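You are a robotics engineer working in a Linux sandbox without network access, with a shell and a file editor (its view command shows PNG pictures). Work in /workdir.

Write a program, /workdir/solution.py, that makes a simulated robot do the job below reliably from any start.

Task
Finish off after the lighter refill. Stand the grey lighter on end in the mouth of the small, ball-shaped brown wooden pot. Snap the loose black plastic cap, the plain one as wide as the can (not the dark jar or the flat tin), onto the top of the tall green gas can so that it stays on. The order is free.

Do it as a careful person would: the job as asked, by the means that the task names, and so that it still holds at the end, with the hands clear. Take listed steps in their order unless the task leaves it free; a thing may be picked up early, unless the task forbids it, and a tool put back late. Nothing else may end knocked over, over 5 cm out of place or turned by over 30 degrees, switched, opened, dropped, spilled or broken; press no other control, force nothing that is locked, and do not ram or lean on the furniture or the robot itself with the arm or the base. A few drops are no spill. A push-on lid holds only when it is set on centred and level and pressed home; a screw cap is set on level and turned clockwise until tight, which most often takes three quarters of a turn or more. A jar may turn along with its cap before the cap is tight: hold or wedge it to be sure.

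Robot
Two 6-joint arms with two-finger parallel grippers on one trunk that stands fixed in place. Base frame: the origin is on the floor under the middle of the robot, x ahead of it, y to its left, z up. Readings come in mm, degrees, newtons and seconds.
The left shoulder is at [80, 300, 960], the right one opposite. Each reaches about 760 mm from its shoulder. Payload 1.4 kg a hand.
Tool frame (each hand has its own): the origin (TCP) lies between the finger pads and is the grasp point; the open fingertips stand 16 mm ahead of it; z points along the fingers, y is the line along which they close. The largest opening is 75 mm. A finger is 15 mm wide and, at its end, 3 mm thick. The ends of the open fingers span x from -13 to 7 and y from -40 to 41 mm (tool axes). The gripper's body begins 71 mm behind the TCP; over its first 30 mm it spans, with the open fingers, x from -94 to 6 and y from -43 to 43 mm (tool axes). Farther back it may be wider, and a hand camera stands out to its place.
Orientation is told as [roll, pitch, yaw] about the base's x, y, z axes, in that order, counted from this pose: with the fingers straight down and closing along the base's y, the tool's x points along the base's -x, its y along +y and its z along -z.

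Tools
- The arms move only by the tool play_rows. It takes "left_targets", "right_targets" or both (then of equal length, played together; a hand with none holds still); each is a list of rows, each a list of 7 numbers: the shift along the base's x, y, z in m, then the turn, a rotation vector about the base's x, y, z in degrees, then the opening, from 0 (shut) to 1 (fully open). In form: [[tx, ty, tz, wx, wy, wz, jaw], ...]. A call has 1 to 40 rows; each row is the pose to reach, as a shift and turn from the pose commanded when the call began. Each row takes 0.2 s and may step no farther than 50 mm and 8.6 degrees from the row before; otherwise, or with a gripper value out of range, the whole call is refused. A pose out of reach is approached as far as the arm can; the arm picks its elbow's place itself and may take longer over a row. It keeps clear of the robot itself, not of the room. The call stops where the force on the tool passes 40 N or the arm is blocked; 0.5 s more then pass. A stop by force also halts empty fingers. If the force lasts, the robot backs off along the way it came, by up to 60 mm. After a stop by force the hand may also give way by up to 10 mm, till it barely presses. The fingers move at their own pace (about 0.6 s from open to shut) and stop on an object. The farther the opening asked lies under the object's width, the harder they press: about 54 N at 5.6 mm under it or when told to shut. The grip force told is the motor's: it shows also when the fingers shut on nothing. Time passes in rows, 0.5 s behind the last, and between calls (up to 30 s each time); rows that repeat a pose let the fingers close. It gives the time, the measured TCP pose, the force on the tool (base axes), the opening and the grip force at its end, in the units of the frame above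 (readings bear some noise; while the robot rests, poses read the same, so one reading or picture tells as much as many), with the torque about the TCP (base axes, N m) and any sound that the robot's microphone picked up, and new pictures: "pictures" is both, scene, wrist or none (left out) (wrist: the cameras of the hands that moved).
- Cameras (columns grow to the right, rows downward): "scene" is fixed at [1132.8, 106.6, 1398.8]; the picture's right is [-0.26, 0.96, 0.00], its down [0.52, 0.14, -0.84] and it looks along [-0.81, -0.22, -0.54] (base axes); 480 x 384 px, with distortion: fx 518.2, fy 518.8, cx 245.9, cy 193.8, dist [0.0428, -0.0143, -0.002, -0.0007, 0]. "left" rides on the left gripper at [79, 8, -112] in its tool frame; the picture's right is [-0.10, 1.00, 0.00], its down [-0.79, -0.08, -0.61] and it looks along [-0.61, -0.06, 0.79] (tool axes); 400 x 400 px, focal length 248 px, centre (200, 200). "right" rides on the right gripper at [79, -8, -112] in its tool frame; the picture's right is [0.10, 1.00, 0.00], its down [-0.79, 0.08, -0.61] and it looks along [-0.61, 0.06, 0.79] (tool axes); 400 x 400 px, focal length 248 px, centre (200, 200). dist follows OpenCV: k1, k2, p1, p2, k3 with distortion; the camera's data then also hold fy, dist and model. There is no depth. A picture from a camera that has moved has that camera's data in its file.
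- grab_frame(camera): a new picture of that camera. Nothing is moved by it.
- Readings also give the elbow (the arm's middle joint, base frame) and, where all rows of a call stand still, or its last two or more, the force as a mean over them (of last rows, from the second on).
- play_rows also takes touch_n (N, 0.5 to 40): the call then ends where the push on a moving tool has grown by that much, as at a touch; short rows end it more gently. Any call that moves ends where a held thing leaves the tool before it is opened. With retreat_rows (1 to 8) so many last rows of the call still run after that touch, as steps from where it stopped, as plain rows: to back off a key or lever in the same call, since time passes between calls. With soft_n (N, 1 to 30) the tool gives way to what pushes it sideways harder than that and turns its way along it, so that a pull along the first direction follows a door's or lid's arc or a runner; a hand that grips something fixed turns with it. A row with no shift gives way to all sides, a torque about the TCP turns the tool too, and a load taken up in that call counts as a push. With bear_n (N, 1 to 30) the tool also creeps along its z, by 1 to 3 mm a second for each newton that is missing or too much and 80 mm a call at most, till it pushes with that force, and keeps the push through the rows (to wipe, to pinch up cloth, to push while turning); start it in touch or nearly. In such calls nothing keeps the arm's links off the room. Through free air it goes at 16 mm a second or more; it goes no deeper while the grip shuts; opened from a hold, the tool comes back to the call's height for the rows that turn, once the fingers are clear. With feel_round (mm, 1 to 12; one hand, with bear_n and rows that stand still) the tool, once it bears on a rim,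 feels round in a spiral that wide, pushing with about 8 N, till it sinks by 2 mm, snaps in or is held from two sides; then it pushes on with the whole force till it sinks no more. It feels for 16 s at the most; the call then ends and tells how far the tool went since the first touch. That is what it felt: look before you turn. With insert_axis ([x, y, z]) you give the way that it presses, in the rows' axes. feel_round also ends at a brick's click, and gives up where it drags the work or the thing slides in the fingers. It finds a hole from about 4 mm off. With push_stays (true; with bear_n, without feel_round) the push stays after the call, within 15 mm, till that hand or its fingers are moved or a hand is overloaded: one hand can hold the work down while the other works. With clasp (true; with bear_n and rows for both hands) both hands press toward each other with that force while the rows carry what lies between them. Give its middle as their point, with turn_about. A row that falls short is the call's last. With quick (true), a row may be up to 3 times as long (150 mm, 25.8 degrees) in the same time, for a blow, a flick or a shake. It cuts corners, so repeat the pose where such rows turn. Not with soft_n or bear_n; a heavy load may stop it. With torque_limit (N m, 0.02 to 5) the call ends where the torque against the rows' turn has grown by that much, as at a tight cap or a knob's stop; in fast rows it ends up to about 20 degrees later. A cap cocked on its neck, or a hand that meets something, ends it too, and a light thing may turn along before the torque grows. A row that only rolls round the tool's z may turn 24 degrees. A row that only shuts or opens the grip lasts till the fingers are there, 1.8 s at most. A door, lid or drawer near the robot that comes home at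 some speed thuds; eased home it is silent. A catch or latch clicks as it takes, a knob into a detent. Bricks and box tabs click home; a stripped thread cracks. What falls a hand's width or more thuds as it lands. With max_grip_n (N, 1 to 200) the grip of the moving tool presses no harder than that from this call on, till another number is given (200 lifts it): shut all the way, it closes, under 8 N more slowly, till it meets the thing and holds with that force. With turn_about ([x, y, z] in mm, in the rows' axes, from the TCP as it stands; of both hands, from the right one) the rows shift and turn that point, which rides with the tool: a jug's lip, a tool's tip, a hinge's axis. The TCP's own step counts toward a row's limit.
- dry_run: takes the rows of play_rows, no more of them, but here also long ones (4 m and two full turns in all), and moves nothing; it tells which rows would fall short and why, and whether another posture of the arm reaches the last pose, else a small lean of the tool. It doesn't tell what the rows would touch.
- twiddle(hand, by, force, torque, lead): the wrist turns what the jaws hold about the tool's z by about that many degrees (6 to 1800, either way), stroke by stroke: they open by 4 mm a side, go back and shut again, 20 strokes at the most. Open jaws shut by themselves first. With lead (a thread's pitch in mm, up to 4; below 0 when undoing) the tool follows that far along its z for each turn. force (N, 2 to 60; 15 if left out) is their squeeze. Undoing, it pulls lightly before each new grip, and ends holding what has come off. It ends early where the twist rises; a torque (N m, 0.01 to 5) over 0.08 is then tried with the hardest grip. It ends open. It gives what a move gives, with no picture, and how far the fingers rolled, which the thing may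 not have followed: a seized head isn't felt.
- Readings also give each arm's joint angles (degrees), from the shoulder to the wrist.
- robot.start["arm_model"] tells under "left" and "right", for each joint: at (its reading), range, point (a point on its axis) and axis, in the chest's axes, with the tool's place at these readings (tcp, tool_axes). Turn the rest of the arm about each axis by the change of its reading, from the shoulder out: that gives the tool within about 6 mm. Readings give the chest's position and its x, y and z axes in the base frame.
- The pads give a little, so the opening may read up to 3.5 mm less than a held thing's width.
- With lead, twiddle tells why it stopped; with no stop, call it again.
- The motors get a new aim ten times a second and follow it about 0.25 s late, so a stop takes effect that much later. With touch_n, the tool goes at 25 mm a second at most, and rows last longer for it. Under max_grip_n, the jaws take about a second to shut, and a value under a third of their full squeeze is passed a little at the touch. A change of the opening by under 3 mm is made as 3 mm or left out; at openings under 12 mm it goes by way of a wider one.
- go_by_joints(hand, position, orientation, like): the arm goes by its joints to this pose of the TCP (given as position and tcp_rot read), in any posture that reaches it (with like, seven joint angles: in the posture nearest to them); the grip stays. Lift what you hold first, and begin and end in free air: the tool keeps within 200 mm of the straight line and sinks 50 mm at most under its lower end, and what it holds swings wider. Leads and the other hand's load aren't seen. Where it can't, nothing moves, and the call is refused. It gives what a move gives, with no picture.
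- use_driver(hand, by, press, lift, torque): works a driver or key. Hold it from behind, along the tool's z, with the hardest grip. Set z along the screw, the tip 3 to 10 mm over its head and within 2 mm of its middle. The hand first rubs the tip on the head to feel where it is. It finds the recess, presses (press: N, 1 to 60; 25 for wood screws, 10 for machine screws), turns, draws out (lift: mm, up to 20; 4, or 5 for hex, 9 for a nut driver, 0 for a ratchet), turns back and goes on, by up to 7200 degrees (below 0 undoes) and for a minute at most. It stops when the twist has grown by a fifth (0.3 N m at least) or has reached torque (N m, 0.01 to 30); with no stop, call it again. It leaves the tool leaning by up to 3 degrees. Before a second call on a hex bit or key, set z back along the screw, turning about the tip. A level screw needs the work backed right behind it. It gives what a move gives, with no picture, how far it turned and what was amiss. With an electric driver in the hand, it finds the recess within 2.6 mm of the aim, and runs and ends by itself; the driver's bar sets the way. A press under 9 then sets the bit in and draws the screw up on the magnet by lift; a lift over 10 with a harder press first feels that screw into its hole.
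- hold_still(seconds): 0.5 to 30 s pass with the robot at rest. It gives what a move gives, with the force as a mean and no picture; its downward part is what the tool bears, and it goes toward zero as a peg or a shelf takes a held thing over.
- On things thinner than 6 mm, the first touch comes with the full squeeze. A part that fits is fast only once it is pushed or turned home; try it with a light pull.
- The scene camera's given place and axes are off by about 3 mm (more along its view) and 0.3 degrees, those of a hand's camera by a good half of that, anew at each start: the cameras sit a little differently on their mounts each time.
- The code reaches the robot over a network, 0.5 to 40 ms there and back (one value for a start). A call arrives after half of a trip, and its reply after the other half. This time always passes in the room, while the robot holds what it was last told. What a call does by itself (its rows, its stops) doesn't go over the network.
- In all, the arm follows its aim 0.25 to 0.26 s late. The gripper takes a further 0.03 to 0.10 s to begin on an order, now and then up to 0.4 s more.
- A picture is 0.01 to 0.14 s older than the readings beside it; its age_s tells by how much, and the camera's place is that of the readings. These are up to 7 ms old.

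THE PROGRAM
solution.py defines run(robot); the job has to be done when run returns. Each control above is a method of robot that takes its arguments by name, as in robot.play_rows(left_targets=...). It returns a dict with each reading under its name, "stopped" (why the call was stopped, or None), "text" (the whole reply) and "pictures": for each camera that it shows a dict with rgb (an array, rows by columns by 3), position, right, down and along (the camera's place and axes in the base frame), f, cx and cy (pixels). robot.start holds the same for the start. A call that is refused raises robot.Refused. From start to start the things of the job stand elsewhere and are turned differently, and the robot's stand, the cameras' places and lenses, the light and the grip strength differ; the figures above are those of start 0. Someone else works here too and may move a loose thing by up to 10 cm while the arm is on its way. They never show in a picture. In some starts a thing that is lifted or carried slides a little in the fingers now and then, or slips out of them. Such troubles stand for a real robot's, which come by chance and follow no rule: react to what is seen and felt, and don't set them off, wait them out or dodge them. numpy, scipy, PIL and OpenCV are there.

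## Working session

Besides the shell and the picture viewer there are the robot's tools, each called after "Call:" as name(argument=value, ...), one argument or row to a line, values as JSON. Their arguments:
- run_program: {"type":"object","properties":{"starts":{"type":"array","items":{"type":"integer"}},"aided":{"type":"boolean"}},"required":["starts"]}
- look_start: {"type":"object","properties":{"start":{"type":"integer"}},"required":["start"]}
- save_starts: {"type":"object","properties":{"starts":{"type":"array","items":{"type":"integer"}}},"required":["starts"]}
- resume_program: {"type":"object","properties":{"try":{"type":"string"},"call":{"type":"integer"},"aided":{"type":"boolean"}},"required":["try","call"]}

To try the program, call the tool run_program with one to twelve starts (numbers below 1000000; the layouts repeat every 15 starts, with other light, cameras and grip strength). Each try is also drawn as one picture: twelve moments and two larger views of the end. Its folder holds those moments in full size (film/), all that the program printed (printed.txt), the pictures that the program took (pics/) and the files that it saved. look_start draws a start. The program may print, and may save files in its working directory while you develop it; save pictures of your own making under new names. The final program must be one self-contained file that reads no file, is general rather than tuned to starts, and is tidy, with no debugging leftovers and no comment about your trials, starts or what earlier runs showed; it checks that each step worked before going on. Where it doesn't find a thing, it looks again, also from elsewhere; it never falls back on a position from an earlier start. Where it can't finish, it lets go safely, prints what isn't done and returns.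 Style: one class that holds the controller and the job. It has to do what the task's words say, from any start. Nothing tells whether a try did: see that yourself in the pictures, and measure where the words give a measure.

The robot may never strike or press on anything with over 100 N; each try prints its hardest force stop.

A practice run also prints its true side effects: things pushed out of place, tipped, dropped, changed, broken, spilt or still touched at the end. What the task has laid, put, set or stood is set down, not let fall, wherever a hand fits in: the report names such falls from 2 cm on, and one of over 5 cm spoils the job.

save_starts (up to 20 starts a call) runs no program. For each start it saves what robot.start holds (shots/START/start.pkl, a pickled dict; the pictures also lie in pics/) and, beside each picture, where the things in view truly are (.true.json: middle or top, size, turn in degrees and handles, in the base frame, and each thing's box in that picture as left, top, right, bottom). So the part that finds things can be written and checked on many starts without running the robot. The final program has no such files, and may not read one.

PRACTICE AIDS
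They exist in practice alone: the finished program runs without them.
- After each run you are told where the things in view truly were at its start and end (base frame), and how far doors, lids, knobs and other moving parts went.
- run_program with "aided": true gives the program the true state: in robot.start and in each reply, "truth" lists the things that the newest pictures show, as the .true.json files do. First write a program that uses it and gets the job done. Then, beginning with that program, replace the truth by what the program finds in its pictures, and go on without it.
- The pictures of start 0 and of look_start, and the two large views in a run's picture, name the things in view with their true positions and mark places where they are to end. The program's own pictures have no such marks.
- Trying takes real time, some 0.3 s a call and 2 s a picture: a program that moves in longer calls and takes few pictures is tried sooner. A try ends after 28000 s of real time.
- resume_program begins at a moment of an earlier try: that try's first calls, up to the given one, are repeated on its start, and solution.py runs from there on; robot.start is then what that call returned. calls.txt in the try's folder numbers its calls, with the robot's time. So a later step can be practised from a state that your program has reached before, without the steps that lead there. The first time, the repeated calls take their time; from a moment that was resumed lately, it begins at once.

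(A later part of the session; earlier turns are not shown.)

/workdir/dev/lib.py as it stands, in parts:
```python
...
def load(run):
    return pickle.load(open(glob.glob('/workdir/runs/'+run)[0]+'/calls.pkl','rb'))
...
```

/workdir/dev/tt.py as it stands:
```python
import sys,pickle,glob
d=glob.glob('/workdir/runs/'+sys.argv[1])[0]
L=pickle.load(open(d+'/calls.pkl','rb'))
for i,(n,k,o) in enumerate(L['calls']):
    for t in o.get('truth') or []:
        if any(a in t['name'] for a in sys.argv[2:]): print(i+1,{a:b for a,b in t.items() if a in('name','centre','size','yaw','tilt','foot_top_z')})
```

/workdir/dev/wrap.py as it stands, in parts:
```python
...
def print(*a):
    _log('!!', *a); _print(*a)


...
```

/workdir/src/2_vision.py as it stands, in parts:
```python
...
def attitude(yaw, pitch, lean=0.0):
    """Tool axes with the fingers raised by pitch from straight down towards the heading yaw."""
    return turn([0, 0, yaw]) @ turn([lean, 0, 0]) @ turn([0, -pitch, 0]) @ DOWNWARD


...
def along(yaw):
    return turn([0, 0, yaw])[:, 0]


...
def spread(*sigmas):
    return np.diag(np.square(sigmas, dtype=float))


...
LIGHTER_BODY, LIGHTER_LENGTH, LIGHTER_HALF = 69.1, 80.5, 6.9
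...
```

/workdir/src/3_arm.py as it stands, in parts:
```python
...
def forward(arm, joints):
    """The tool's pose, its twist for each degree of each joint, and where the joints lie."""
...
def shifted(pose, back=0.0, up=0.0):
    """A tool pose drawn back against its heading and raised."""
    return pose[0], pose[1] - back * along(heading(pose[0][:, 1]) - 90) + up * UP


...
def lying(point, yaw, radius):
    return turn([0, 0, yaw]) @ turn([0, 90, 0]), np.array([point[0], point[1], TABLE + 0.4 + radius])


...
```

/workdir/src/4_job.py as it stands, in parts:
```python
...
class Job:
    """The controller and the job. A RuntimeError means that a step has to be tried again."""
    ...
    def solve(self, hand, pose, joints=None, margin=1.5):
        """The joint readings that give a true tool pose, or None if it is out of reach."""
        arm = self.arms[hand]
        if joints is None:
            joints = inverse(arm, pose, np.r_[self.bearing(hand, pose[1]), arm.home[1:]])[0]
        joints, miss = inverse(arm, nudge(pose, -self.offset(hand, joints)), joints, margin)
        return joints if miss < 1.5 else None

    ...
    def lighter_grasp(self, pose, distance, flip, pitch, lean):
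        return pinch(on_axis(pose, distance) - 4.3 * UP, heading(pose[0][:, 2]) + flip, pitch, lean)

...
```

```bash
cd /workdir && sed -n '/fetch_lighter/,$p' runs/017_start4/log.txt | cut -c1-190 | head -50; python3 dev/tt.py 017_start4 nozzle | awk '{print $1,$7,$8,$9,$(NF-4),$(NF-2)}' | tr '\n' ';'
```

```text
== fetch_lighter []
== find ['lighter']
== overlook ['right']
== park ['left']
#38 t=63.6 play_rows right n=21  [401.8, -11.8, 993.4] [0.4, -17.7, 39.7] w 75.1 F [-5.3, -5.0, -2.7]   | miss [-1.6, 1.8, -1.7]
   [39 right] track can ok merit 0.78 m 0.78 sh 0.63 sur 2.1 tw [11.3, 8.3, 61.0] at [496.9, 113.7, 862.4] err [-2.1, 0.7] true [499.0, 113.0, 857.0] tilt 0
   [39 right] search lighter NO merit 0.42 m 0.57 sh 1.00 sur 0.4 tw [-2.1, 2.3, 0.3]
== overlook ['right']
== park ['left']
#40 t=67.8 play_rows right n=4  [420.3, -36.3, 1038.0] [0.6, -22.4, 35.9] w 75.1 F [-1.0, -0.4, -2.8]   | miss [-0.2, -0.6, -1.5]
   [41 right] track can ok merit 0.71 m 0.71 sh 0.70 sur 2.1 tw [1.9, -5.7, 2.9] at [496.8, 113.6, 862.4] err [-2.2, 0.6] true [499.0, 113.0, 857.0] tilt 0
   [41 right] track cap NO merit 0.00 m 0.09 sh 0.38 sur 1.7 tw [-1.8, -1.1, 4.4] at [496.4, 113.9, 959.5] err [-2.6, 1.9] true [499.0, 112.0, 959.0] tilt 0
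   [41 right] search lighter NO merit 0.43 m 0.67 sh 1.00 sur 0.1 tw [-0.0, -0.1, 0.3]
== overlook ['left']
== park ['right']
#42 t=75.8 play_rows right n=19  [353.7, -312.8, 996.2] [0.4, -13.6, -0.4] w 75.1 F [-1.8, 1.8, -1.7]   | miss [-0.6, 0.6, 3.6]
#43 t=78.7 play_rows left n=12  [435.7, 215.1, 995.0] [-1.3, -12.8, -10.5] w 74.8 F [-2.2, 1.0, -0.8]   | miss [0.3, -1.3, -0.9]
   [44 left] track can ok merit 0.85 m 0.85 sh 0.67 sur 0.8 tw [-2.1, 1.2, -0.8] at [496.9, 113.6, 862.4] err [-2.1, 0.6] true [499.0, 113.0, 857.0] tilt 0
   [44 left] search lighter ok merit 0.82 m 0.84 sh 1.00 sur 0.5 tw [7.9, 0.8, 1.8] at [475.8, 46.0, 767.3] hd 5.3 err [-2.2, 1.0] true [478.0, 45.0, 768.0] tilt 90 5.0
== park ['left']
#45 t=84.7 play_rows left n=12  [354.4, 307.2, 962.3] [-1.1, -8.9, 2.1] w 74.8 F [3.8, -0.6, 1.3]   | miss [1.0, -0.9, 1.7]
== plan_lay ['right']
== overlook ['right']
== park ['left']
#46 t=88.2 play_rows right n=11  [429.5, -279.6, 1034.9] [0.1, -16.9, 3.7] w 75.1 F [-4.7, -1.5, -2.9]   | miss [-0.8, 0.3, 1.3]
   [47 right] track pot NO merit 0.00 m 0.08 sh 1.00 sur 4.0 tw [-10.6, -19.2, -9.4] at [498.6, -193.6, 785.0] err [-2.4, 1.4] true [501.0, -195.0, 784.0] tilt 0
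   [47 right] track lighter NO merit 0.14 m 0.22 sh 0.33 sur 4.2 tw [31.9, -12.3, -9.0] at [475.8, 46.0, 767.3] hd 5.3 err [-2.2, 1.0] true [478.0, 45.0, 768.0] tilt 90 5.0
   [47 right] search pot NO merit 0.45 m 0.45 sh 1.00 sur 0.4 tw [-0.2, 1.8, -2.3] at [498.6, -193.6, 785.0] err [-2.4, 1.4] true [501.0, -195.0, 784.0] tilt 0
#48 t=96.4 play_rows right n=3 {'max_grip_n': 200} [429.7, -279.4, 1035.1] [0.1, -16.9, 3.7] w 38.1 F [-3.2, -1.4, -2.0]   | miss [0.3, 0.0, 0.5]
== take ['right', 'lighter']
#49 t=103.3 play_rows right n=30  [436.7, 31.9, 909.8] [12.9, -50.8, -4.3] w 38.1 F [-4.3, -3.0, 0.5]   | miss [-1.8, -0.7, 0.5]
#50 t=104.4 play_rows right n=3  [461.6, 51.5, 891.7] [12.9, -50.9, -4.5] w 38.1 F [-4.7, -5.4, -0.1]   | miss [1.2, -0.2, -0.0]
   [51 right] track lighter NO merit 0.14 m 0.31 sh 1.00 sur 4.7 tw [5.4, 0.1, 4.7] at [475.7, 45.9, 767.3] hd 5.3 err [-2.3, 0.9] true [478.0, 45.0, 768.0] tilt 90 5.0
   [51 right] search lighter NO merit 0.25 m 0.75 sh 1.00 sur 0.8 tw [0.1, 0.3, 1.8] at [475.7, 45.9, 767.3] hd 5.3 err [-2.3, 0.9] true [478.0, 45.0, 768.0] tilt 90 5.0
!! setback: the lighter is not where it was
== fetch_lighter []
== find ['lighter']
== overlook ['right']
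== park ['left']
#52 t=112.8 play_rows right n=25  [354.4, -35.0, 1036.9] [0.0, -19.9, 43.4] w 38.1 F [-5.6, -4.2, -2.2]   | miss [0.9, 2.1, 0.6]
#53 t=115.0 play_rows right n=3 {'max_grip_n': 200} [354.0, -34.6, 1037.1] [0.0, -19.9, 43.4] w 75.1 F [0.3, -1.1, -0.2]   | miss [-0.3, 0.3, -0.0]
   [54 right] track can ok merit 0.73 m 0.73 sh 1.00 sur 3.1 tw [4.1, -4.3, -19.5] at [496.9, 113.6, 862.4] err [-2.1, 0.6] true [499.0, 113.0, 857.0] tilt 0
   [54 right] track cap NO merit 0.02 m 0.19 sh 0.66 sur 1.0 tw [-1.6, -0.1, 1.5] at [496.4, 113.9, 959.5] err [-2.6, 1.9] true [499.0, 112.0, 959.0] tilt 0
   [54 right] search lighter NO merit 0.42 m 0.53 sh 1.00 sur 0.2 tw [-0.7, 1.0, -1.1]
== overlook ['right']
== park ['left']
#55 t=119.7 play_rows right n=7  [421.1, -40.9, 1034.6] [-0.9, -21.6, 36.9] w 75.1 F [-5.1, -4.2, -4.1]   | miss [1.5, 0.7, 0.5]
   [56 right] track can ok merit 0.72 m 0.72 sh 0.68 sur 1.9 tw [1.6, -1.4, 7.5] at [497.2, 113.6, 862.4] err [-1.8, 0.6] true [499.0, 113.0, 857.0] tilt 0
   [56 right] track cap NO merit 0.00 m 0.11 sh 0.39 sur 0.3 tw [0.1, -0.4, 0.4] at [496.6, 113.9, 959.5] err [-2.4, 1.9] true [499.0, 112.0, 959.0] tilt 0
   [56 right] search lighter NO merit 0.42 m 0.63 sh 1.00 sur 0.5 tw [-0.5, 0.5, 2.3]
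1 [450.0, 78.0, 767.0], 'tilt': 'foot_top_z':;2 [450.0, 78.0, 767.0], 'tilt': 'foot_top_z':;3 [450.0, 78.0, 767.0], 'tilt': 'foot_top_z':;39 [438.0, 76.0, 764.0], 'tilt': 'foot_top_z':;40 [438.0, 76.0, 764.0], 'tilt': 'foot_top_z':;41 [438.0, 76.0, 764.0], 'tilt': 'foot_top_z':;42 [438.0, 76.0, 764.0], 'tilt': 'foot_top_z':;43 [438.0, 76.0, 764.0], 'tilt': 'foot_top_z':;44 [438.0, 76.0, 764.0], 'tilt': 'foot_top_z':;45 [438.0, 76.0, 764.0], 'tilt': 'foot_top_z':;46 [438.0, 76.0, 764.0], 'tilt': 'foot_top_z':;47 [438.0, 76.0, 764.0], 'tilt': 'foot_top_z':;48 [438.0, 76.0, 764.0], 'tilt': 'foot_top_z':;49 [438.0, 76.0, 764.0], 'tilt': 'foot_top_z':;50 [438.0, 76.0, 764.0], 'tilt': 'foot_top_z':;51 [438.0, 76.0, 764.0], 'tilt': 'foot_top_z':;52 [438.0, 76.0, 764.0], 'tilt': 'foot_top_z':;53 [438.0, 76.0, 764.0], 'tilt': 'foot_top_z':;54 [438.0, 76.0, 764.0], 'tilt': 'foot_top_z':;55 [438.0, 76.0, 764.0], 'tilt': 'foot_top_z':;56 [438.0, 76.0, 764.0], 'tilt': 'foot_top_z':;57 [438.0, 76.0, 764.0], 'tilt': 'foot_top_z':;58 [438.0, 76.0, 764.0], 'tilt': 'foot_top_z':;59 [438.0, 76.0, 764.0], 'tilt': 'foot_top_z':;60 [438.0, 76.0, 764.0], 'tilt': 'foot_top_z':;61 [438.0, 76.0, 764.0], 'tilt': 'foot_top_z':;62 [438.0, 76.0, 764.0], 'tilt': 'foot_top_z':;63 [438.0, 76.0, 764.0], 'tilt': 'foot_top_z':;64 [438.0, 76.0, 764.0], 'tilt': 'foot_top_z':;65 [438.0, 76.0, 764.0], 'tilt': 'foot_top_z':;66 [438.0, 76.0, 764.0], 'tilt': 'foot_top_z':;67 [438.0, 76.0, 764.0], 'tilt': 'foot_top_z':;68 [438.0, 76.0, 764.0], 'tilt': 'foot_top_z':;
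```

```bash
cd /workdir && python3 dev/sh.py 017_start4 3 1.5 39 41 44 47 51 54; sed -n '/press_cap/,/fetch_lighter/p' runs/017_start4/log.txt | cut -c1-190 | head -50
```

```text
== press_cap []
== park ['right']
#26 t=43.6 play_rows left n=14  [469.6, 123.1, 1020.1] [-1.8, -25.8, -21.4] w 75.1 F [-4.7, 3.2, -2.8]   | miss [-0.7, -1.7, -1.0]
   [27 left] track cap ok merit 0.79 m 0.79 sh 1.00 sur 0.6 tw [0.9, -0.7, -0.8] at [496.4, 114.1, 959.5] err [-2.6, 2.1] true [499.0, 112.0, 960.0] tilt 0
#28 t=45.5 play_rows left n=3 {'max_grip_n': 200} [469.5, 122.6, 1020.4] [-1.8, -25.8, -21.4] w 0.0 F [-4.5, 1.6, -2.8]   | miss [0.4, -0.2, -0.2]
#29 t=47.2 play_rows left n=6  [496.5, 111.9, 1013.5] [-1.8, -25.8, -20.9] w 0.0 F [-6.2, 3.2, -3.7]   | miss [-0.3, 0.0, -0.1]
   [30 left] track can ok merit 0.65 m 0.65 sh 0.72 sur 0.5 tw [-0.3, 0.9, 1.1] at [497.0, 113.8, 862.4] err [-2.0, 0.8] true [499.0, 113.0, 857.0] tilt 0
#31 t=48.7 play_rows left n=3  [497.7, 113.2, 1001.1] [-1.8, -25.6, -20.7] w 0.0 F [6.0, -2.6, 2.4]   | miss [0.9, 0.8, -0.1]
== settle ['left']
   [32 left] track can ok merit 0.67 m 0.67 sh 0.76 sur 1.0 tw [-0.2, 1.6, 2.1] at [496.9, 113.9, 862.4] err [-2.1, 0.9] true [499.0, 113.0, 857.0] tilt 0
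#33 t=51.4 play_rows left n=8  [497.6, 113.0, 1011.5] [-2.0, -25.6, -20.5] w 0.0 F [-5.2, 1.1, -2.5]  snap | miss [-0.1, -0.4, -1.1]
#34 t=52.7 play_rows left n=4  [470.5, 126.0, 1023.5] [-1.8, -26.2, -20.6] w 0.0 F [5.6, -2.1, 4.4]   | miss [0.9, 1.2, 2.2]
#35 t=55.1 play_rows left n=3 {'max_grip_n': 200} [470.0, 124.7, 1023.2] [-1.9, -26.2, -20.7] w 74.8 F [0.0, -0.5, 0.2]   | miss [-0.5, -1.5, -0.7]
   [36 left] track cap ok merit 0.75 m 0.75 sh 1.00 sur 1.0 tw [0.2, -0.2, -2.0] at [496.4, 114.1, 959.5] err [-2.6, 2.1] true [499.0, 112.0, 959.0] tilt 0
== park ['left']
#37 t=58.8 play_rows left n=14  [353.4, 308.6, 961.2] [-1.2, -9.3, 1.9] w 74.8 F [3.0, -0.6, 1.2]   | miss [-0.5, -0.1, 2.3]
== fetch_lighter []
```

View /workdir/v/a.png

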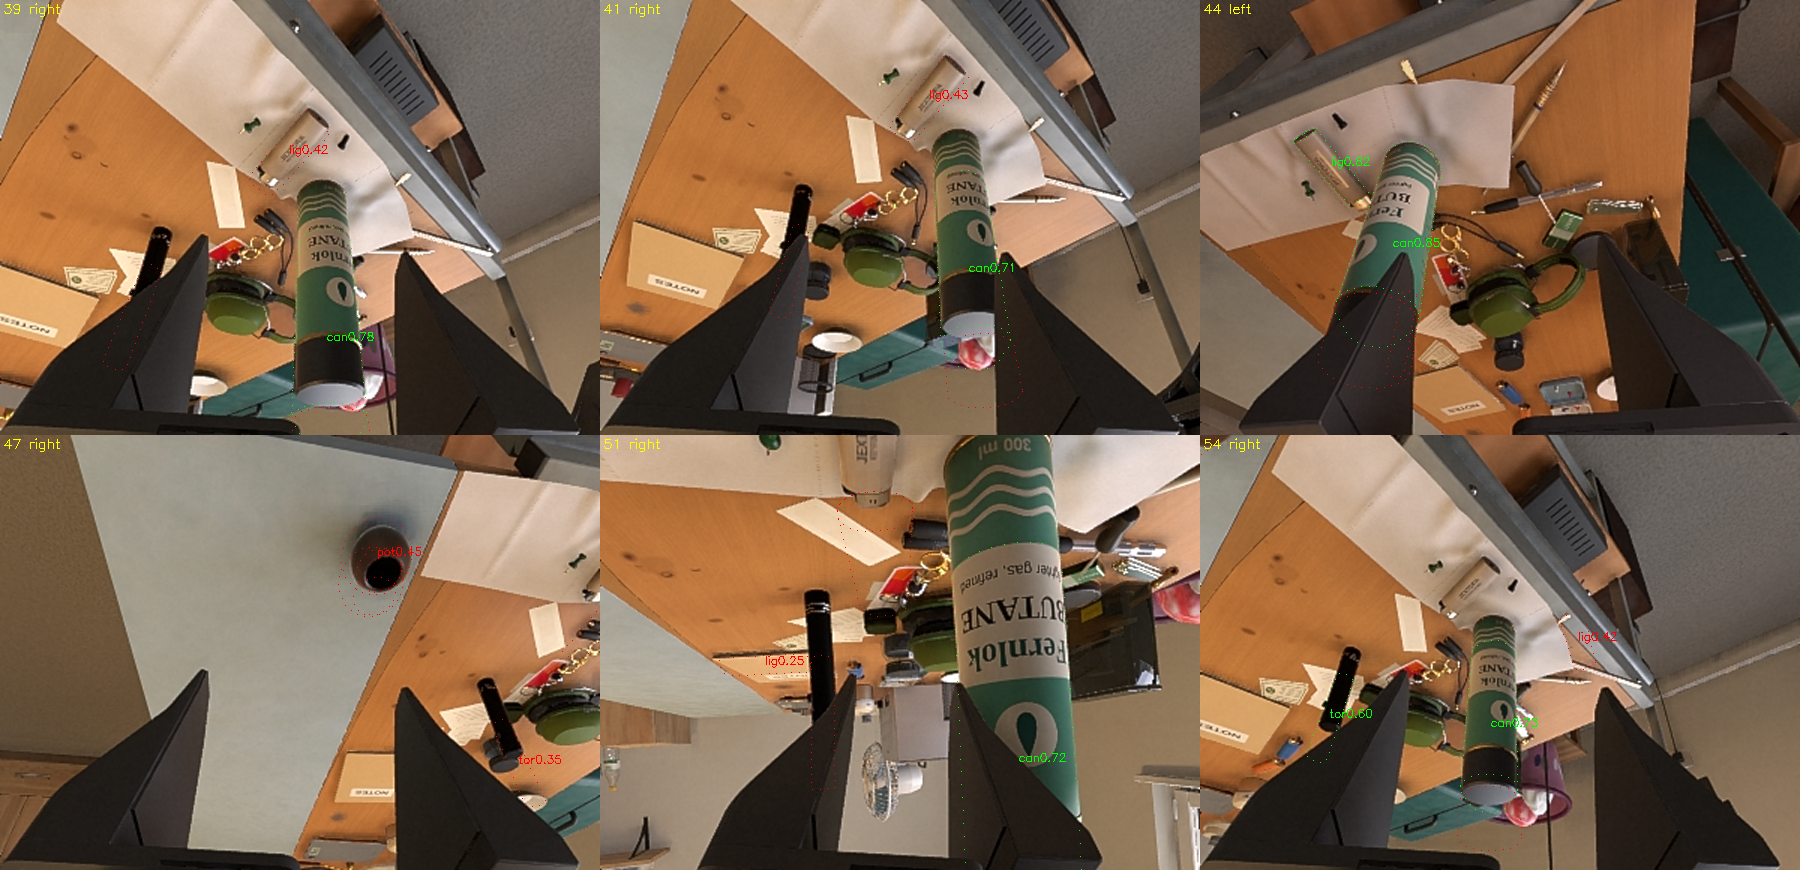

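```bash
cd /workdir && grep -rl "side effects" runs | head -3; for r in 012 013 014 015 017; do python3 dev/tt.py ${r}_start4 nozzle | awk -v r=$r '{k=$7$8$9$(NF-2)} k!=p{print r,$0} {p=k}' | cut -c1-170; done; python3 dev/sh.py 017_start4 4 1.2 20 22 24 25 27 30 32 36
```

```text
012 1 {'name': 'thick filling nozzle', 'centre': [450.0, 78.0, 767.0], 'size': [8.0, 8.0, 13.0], 'yaw': 0.0, 'tilt': 0, 'foot_top_z': [761.0, 773.0]}
013 1 {'name': 'thick filling nozzle', 'centre': [450.0, 78.0, 767.0], 'size': [8.0, 8.0, 13.0], 'yaw': 0.0, 'tilt': 0, 'foot_top_z': [761.0, 773.0]}
013 38 {'name': 'thick filling nozzle', 'centre': [450.0, 79.0, 767.0], 'size': [8.0, 8.0, 13.0], 'yaw': 0.0, 'tilt': 0, 'foot_top_z': [761.0, 773.0]}
013 55 {'name': 'thick filling nozzle', 'centre': [463.0, 85.0, 764.0], 'size': [8.0, 8.0, 13.0], 'yaw': -69.0, 'tilt': 100, 'foot_top_z': [758.0, 770.0]}
013 61 {'name': 'thick filling nozzle', 'centre': [461.0, 86.0, 764.0], 'size': [8.0, 8.0, 13.0], 'yaw': -61.0, 'tilt': 99, 'foot_top_z': [758.0, 770.0]}
013 67 {'name': 'thick filling nozzle', 'centre': [462.0, 86.0, 765.0], 'size': [8.0, 8.0, 13.0], 'yaw': -68.0, 'tilt': 88, 'foot_top_z': [760.0, 769.0]}
013 70 {'name': 'thick filling nozzle', 'centre': [462.0, 85.0, 764.0], 'size': [8.0, 8.0, 13.0], 'yaw': -74.0, 'tilt': 90, 'foot_top_z': [759.0, 769.0]}
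013 72 {'name': 'thick filling nozzle', 'centre': [472.0, 89.0, 764.0], 'size': [8.0, 8.0, 13.0], 'yaw': -68.0, 'tilt': 87, 'foot_top_z': [759.0, 770.0]}
013 74 {'name': 'thick filling nozzle', 'centre': [488.0, 92.0, 765.0], 'size': [8.0, 8.0, 13.0], 'yaw': -53.0, 'tilt': 85, 'foot_top_z': [760.0, 770.0]}
013 76 {'name': 'thick filling nozzle', 'centre': [484.0, 91.0, 764.0], 'size': [8.0, 8.0, 13.0], 'yaw': -104.0, 'tilt': 95, 'foot_top_z': [758.0, 769.0]}
014 1 {'name': 'thick filling nozzle', 'centre': [450.0, 78.0, 767.0], 'size': [8.0, 8.0, 13.0], 'yaw': 0.0, 'tilt': 0, 'foot_top_z': [761.0, 773.0]}
014 41 {'name': 'thick filling nozzle', 'centre': [451.0, 78.0, 768.0], 'size': [8.0, 8.0, 13.0], 'yaw': -29.0, 'tilt': 23, 'foot_top_z': [760.0, 776.0]}
015 1 {'name': 'thick filling nozzle', 'centre': [450.0, 78.0, 767.0], 'size': [8.0, 8.0, 13.0], 'yaw': 0.0, 'tilt': 0, 'foot_top_z': [761.0, 773.0]}
015 39 {'name': 'thick filling nozzle', 'centre': [454.0, 84.0, 767.0], 'size': [8.0, 8.0, 13.0], 'yaw': 22.0, 'tilt': 2, 'foot_top_z': [761.0, 774.0]}
015 64 {'name': 'thick filling nozzle', 'centre': [454.0, 85.0, 767.0], 'size': [8.0, 8.0, 13.0], 'yaw': 22.0, 'tilt': 1, 'foot_top_z': [761.0, 773.0]}
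017 1 {'name': 'thick filling nozzle', 'centre': [450.0, 78.0, 767.0], 'size': [8.0, 8.0, 13.0], 'yaw': 0.0, 'tilt': 0, 'foot_top_z': [761.0, 773.0]}
017 39 {'name': 'thick filling nozzle', 'centre': [438.0, 76.0, 764.0], 'size': [8.0, 8.0, 13.0], 'yaw': -106.0, 'tilt': 102, 'foot_top_z': [758.0, 770.0]}
```

View /workdir/v/a.png

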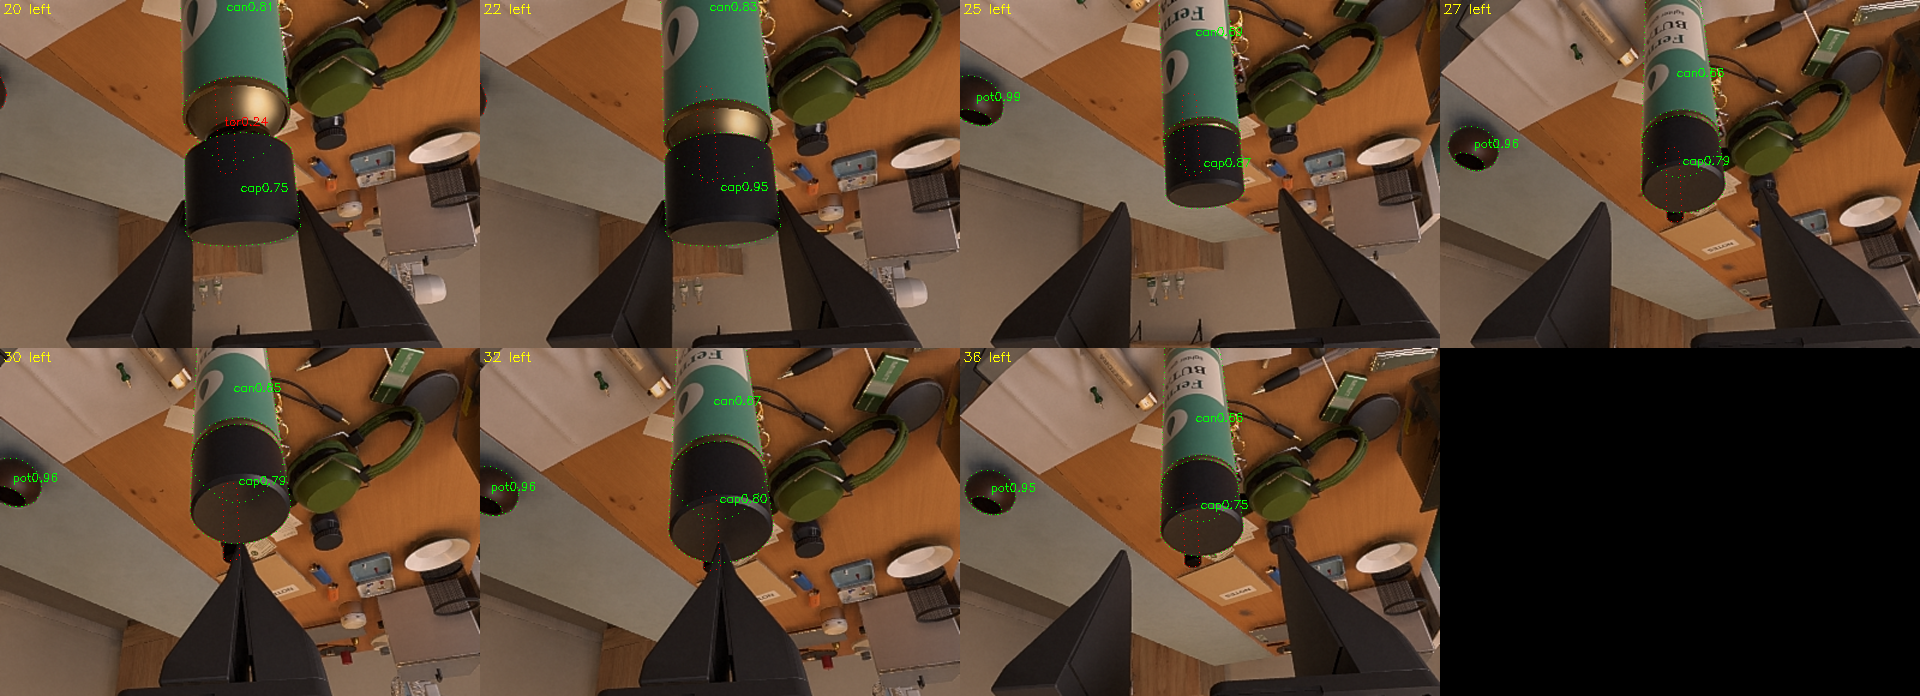

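```bash
cd /workdir/dev
cat > q3.py <<'E'
from lib import *
class R: start=pickle.load(open('/workdir/shots/4/start.pkl','rb'))
j=Job(R); arm=j.arms['right']
for sd,s in (((1.2,2.5,3.5,4,2.5,2.5),1e3),((1.5,4,5,5,3,2.5),8),((1.5,4,5,5,3,2.5),10)):
  lv=forward(arm,arm.home)[1][3:]; P=np.linalg.inv(np.linalg.inv(spread(*sd))+lv.T@lv/s**2); print(np.sqrt(P.diagonal()))
  for pose in (arm.tool,(attitude(30,18),np.array([400,-20,995.])),(attitude(5,48),np.array([478,45,775.])),(attitude(90,-22),np.array([480,-250,775.])),(attitude(10,68),np.array([680,-200,830.]))):
    Jc=forward(arm,j.solve('right',pose))[1]; print('   ',np.sqrt((Jc@P@Jc.T).diagonal()))
E
python3 q3.py
```

```text
[1.2 2.5 3.5 4.  2.5 2.5]
    [ 2.5   5.87  2.77 25.58 10.31 18.65]
    [ 4.23  4.78  2.77 17.46 16.   25.1 ]
    [ 4.81  4.3   2.61 20.46 22.3  30.97]
    [ 3.08  5.66  2.63 25.1  13.82 20.8 ]
    [ 2.63  5.82  2.77 20.74 15.29 38.81]
[1.21 2.45 2.98 3.28 2.43 2.48]
    [2.43 2.83 2.86 7.73 6.75 7.6 ]
    [2.59 2.64 2.74 7.73 7.83 9.97]
    [ 2.96  2.37  2.35  8.12  9.24 14.77]
    [ 2.47  2.96  2.77  7.63  7.96 10.46]
    [ 2.4   2.83  2.26  6.65 10.94 18.72]
[1.25 2.55 3.04 3.4  2.52 2.48]
    [2.52 3.05 2.87 9.5  7.82 9.27]
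    [ 2.73  2.81  2.77  9.12  9.17 11.88]
    [ 3.11  2.53  2.44  9.47 10.87 16.51]
    [ 2.57  3.15  2.77  9.23  9.06 12.15]
    [ 2.43  3.04  2.43  7.92 12.29 20.62]
```

```bash
cd /workdir/dev && cat > q3.py <<'E'
from lib import *
class R: start=pickle.load(open('/workdir/shots/4/start.pkl','rb'))
j=Job(R); arm=j.arms['right']; arm.limits[0][2]=2
for yaw in (60,75,90,105,120):
  print('yaw',yaw)
  for x in (470,500,520,540):
    o=[]
    for y in (-390,-330,-250,-170,-110):
      pose=lying([x,y,0]-40*along(yaw),yaw,LIGHTER_HALF); g=j.lighter_grasp(pose,52,0,-22,0)
      q=[j.solve('right',p) for p in (g,shifted(g,up=65),j.lighter_grasp(pose,41,0,48,0))]
      o.append(' '.join('   -     ' if a is None else '%3.0f/%2.0f/%3.0f'%(a[2],a[3],a[4]-90) for a in q[1:])+(' -' if q[2] is None else ' %3.0f'%q[2][5]))
    print(x,' | '.join(o))
E
python3 q3.py
```

```text
yaw 60
470  59/76/ 19 100/33/-48 -84 |    -      110/19/-47 -72 |    -      119/ 3/-43 -56 |    -      122/-9/-36 -42 |    -      120/-14/-31 -33
500    -       92/35/-48 -82 |    -      102/22/-46 -70 |    -      111/ 6/-42 -56 |    -      114/-5/-37 -42 |    -      112/-9/-32 -34
520    -       86/37/-48 -80 |    -       96/24/-46 -69 |    -      105/ 9/-42 -55 |    -      108/-1/-37 -43 |    -      106/-6/-32 -35
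540    -       79/39/-47 -79 |    -       90/26/-46 -68 |    -       99/12/-42 -55 |    -      101/ 2/-37 -43 |    -      100/-2/-33 -35
yaw 75
470  76/64/ 21  84/57/-47 -106 |  71/69/ 20  95/43/-48 -95 |    -      106/25/-47 -78 |    -      111/10/-44 -61 |    -      111/ 3/-41 -51
500  62/71/ 21  73/60/-47 -104 |  56/76/ 20  86/46/-48 -93 |    -       97/29/-47 -77 |    -      102/15/-44 -62 |    -      102/ 8/-41 -52
520  50/76/ 21  65/63/-47 -102 |    -       79/49/-48 -92 |    -       90/32/-47 -77 |    -       95/19/-44 -62 |    -       95/12/-41 -53
540    -       55/67/-47 -101 |    -       71/52/-48 -91 |    -       83/35/-47 -76 |    -       88/22/-45 -62 |    -       88/16/-42 -53
yaw 90
470  90/52/ 22    -      - |  86/58/ 21  79/66/-45 -115 |  74/67/ 20  91/49/-48 -100 |    -       97/34/-48 -84 |    -       98/25/-47 -72
500  79/57/ 22    -      - |  74/62/ 22  67/71/-45 -114 |  61/72/ 20  80/54/-48 -100 |    -       86/40/-48 -84 |    -       87/31/-47 -73
520  71/61/ 22    -      - |  65/66/ 22  57/75/-46 -113 |  50/77/ 21  71/58/-48 -99 |    -       78/44/-48 -84 |    -       79/35/-47 -74
540  61/65/ 22    -      - |  55/71/ 22    -      - |    -       61/63/-48 -99 |    -       69/48/-48 -85 |    -       70/40/-47 -74
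yaw 105
470 103/41/ 22    -      - |  99/46/ 22    -      - |  89/55/ 22    -      - |  72/66/ 21  80/59/-47 -106 |    -       80/50/-48 -94
500  94/45/ 22    -      - |  89/50/ 22    -      - |  78/59/ 22    -      - |  59/71/ 21  66/66/-47 -106 |    -       67/57/-48 -95
520  87/48/ 22    -      - |  82/53/ 22    -      - |  71/62/ 22    -      - |  49/75/ 21  55/71/-47 -106 |    -       56/64/-48 -96
540  79/51/ 22    -      - |  75/56/ 22    -      - |  62/66/ 22    -      - |    -         -      - |    -       41/72/-48 -97
yaw 120
470    -         -      - | 111/35/ 21    -      - | 102/44/ 22    -      - |  87/54/ 22    -      - |  71/63/ 22  59/75/-45 -115
500    -         -      - | 102/38/ 21    -      - |  93/46/ 22    -      - |  78/57/ 22    -      - |  60/67/ 22    -      -
520    -         -      - |  96/40/ 21    -      - |  87/49/ 22    -      - |  71/60/ 22    -      - |  51/71/ 22    -      -
540    -         -      - |  90/43/ 21    -      - |  80/51/ 22    -      - |  62/63/ 22    -      - |  38/77/ 22    -      -
```

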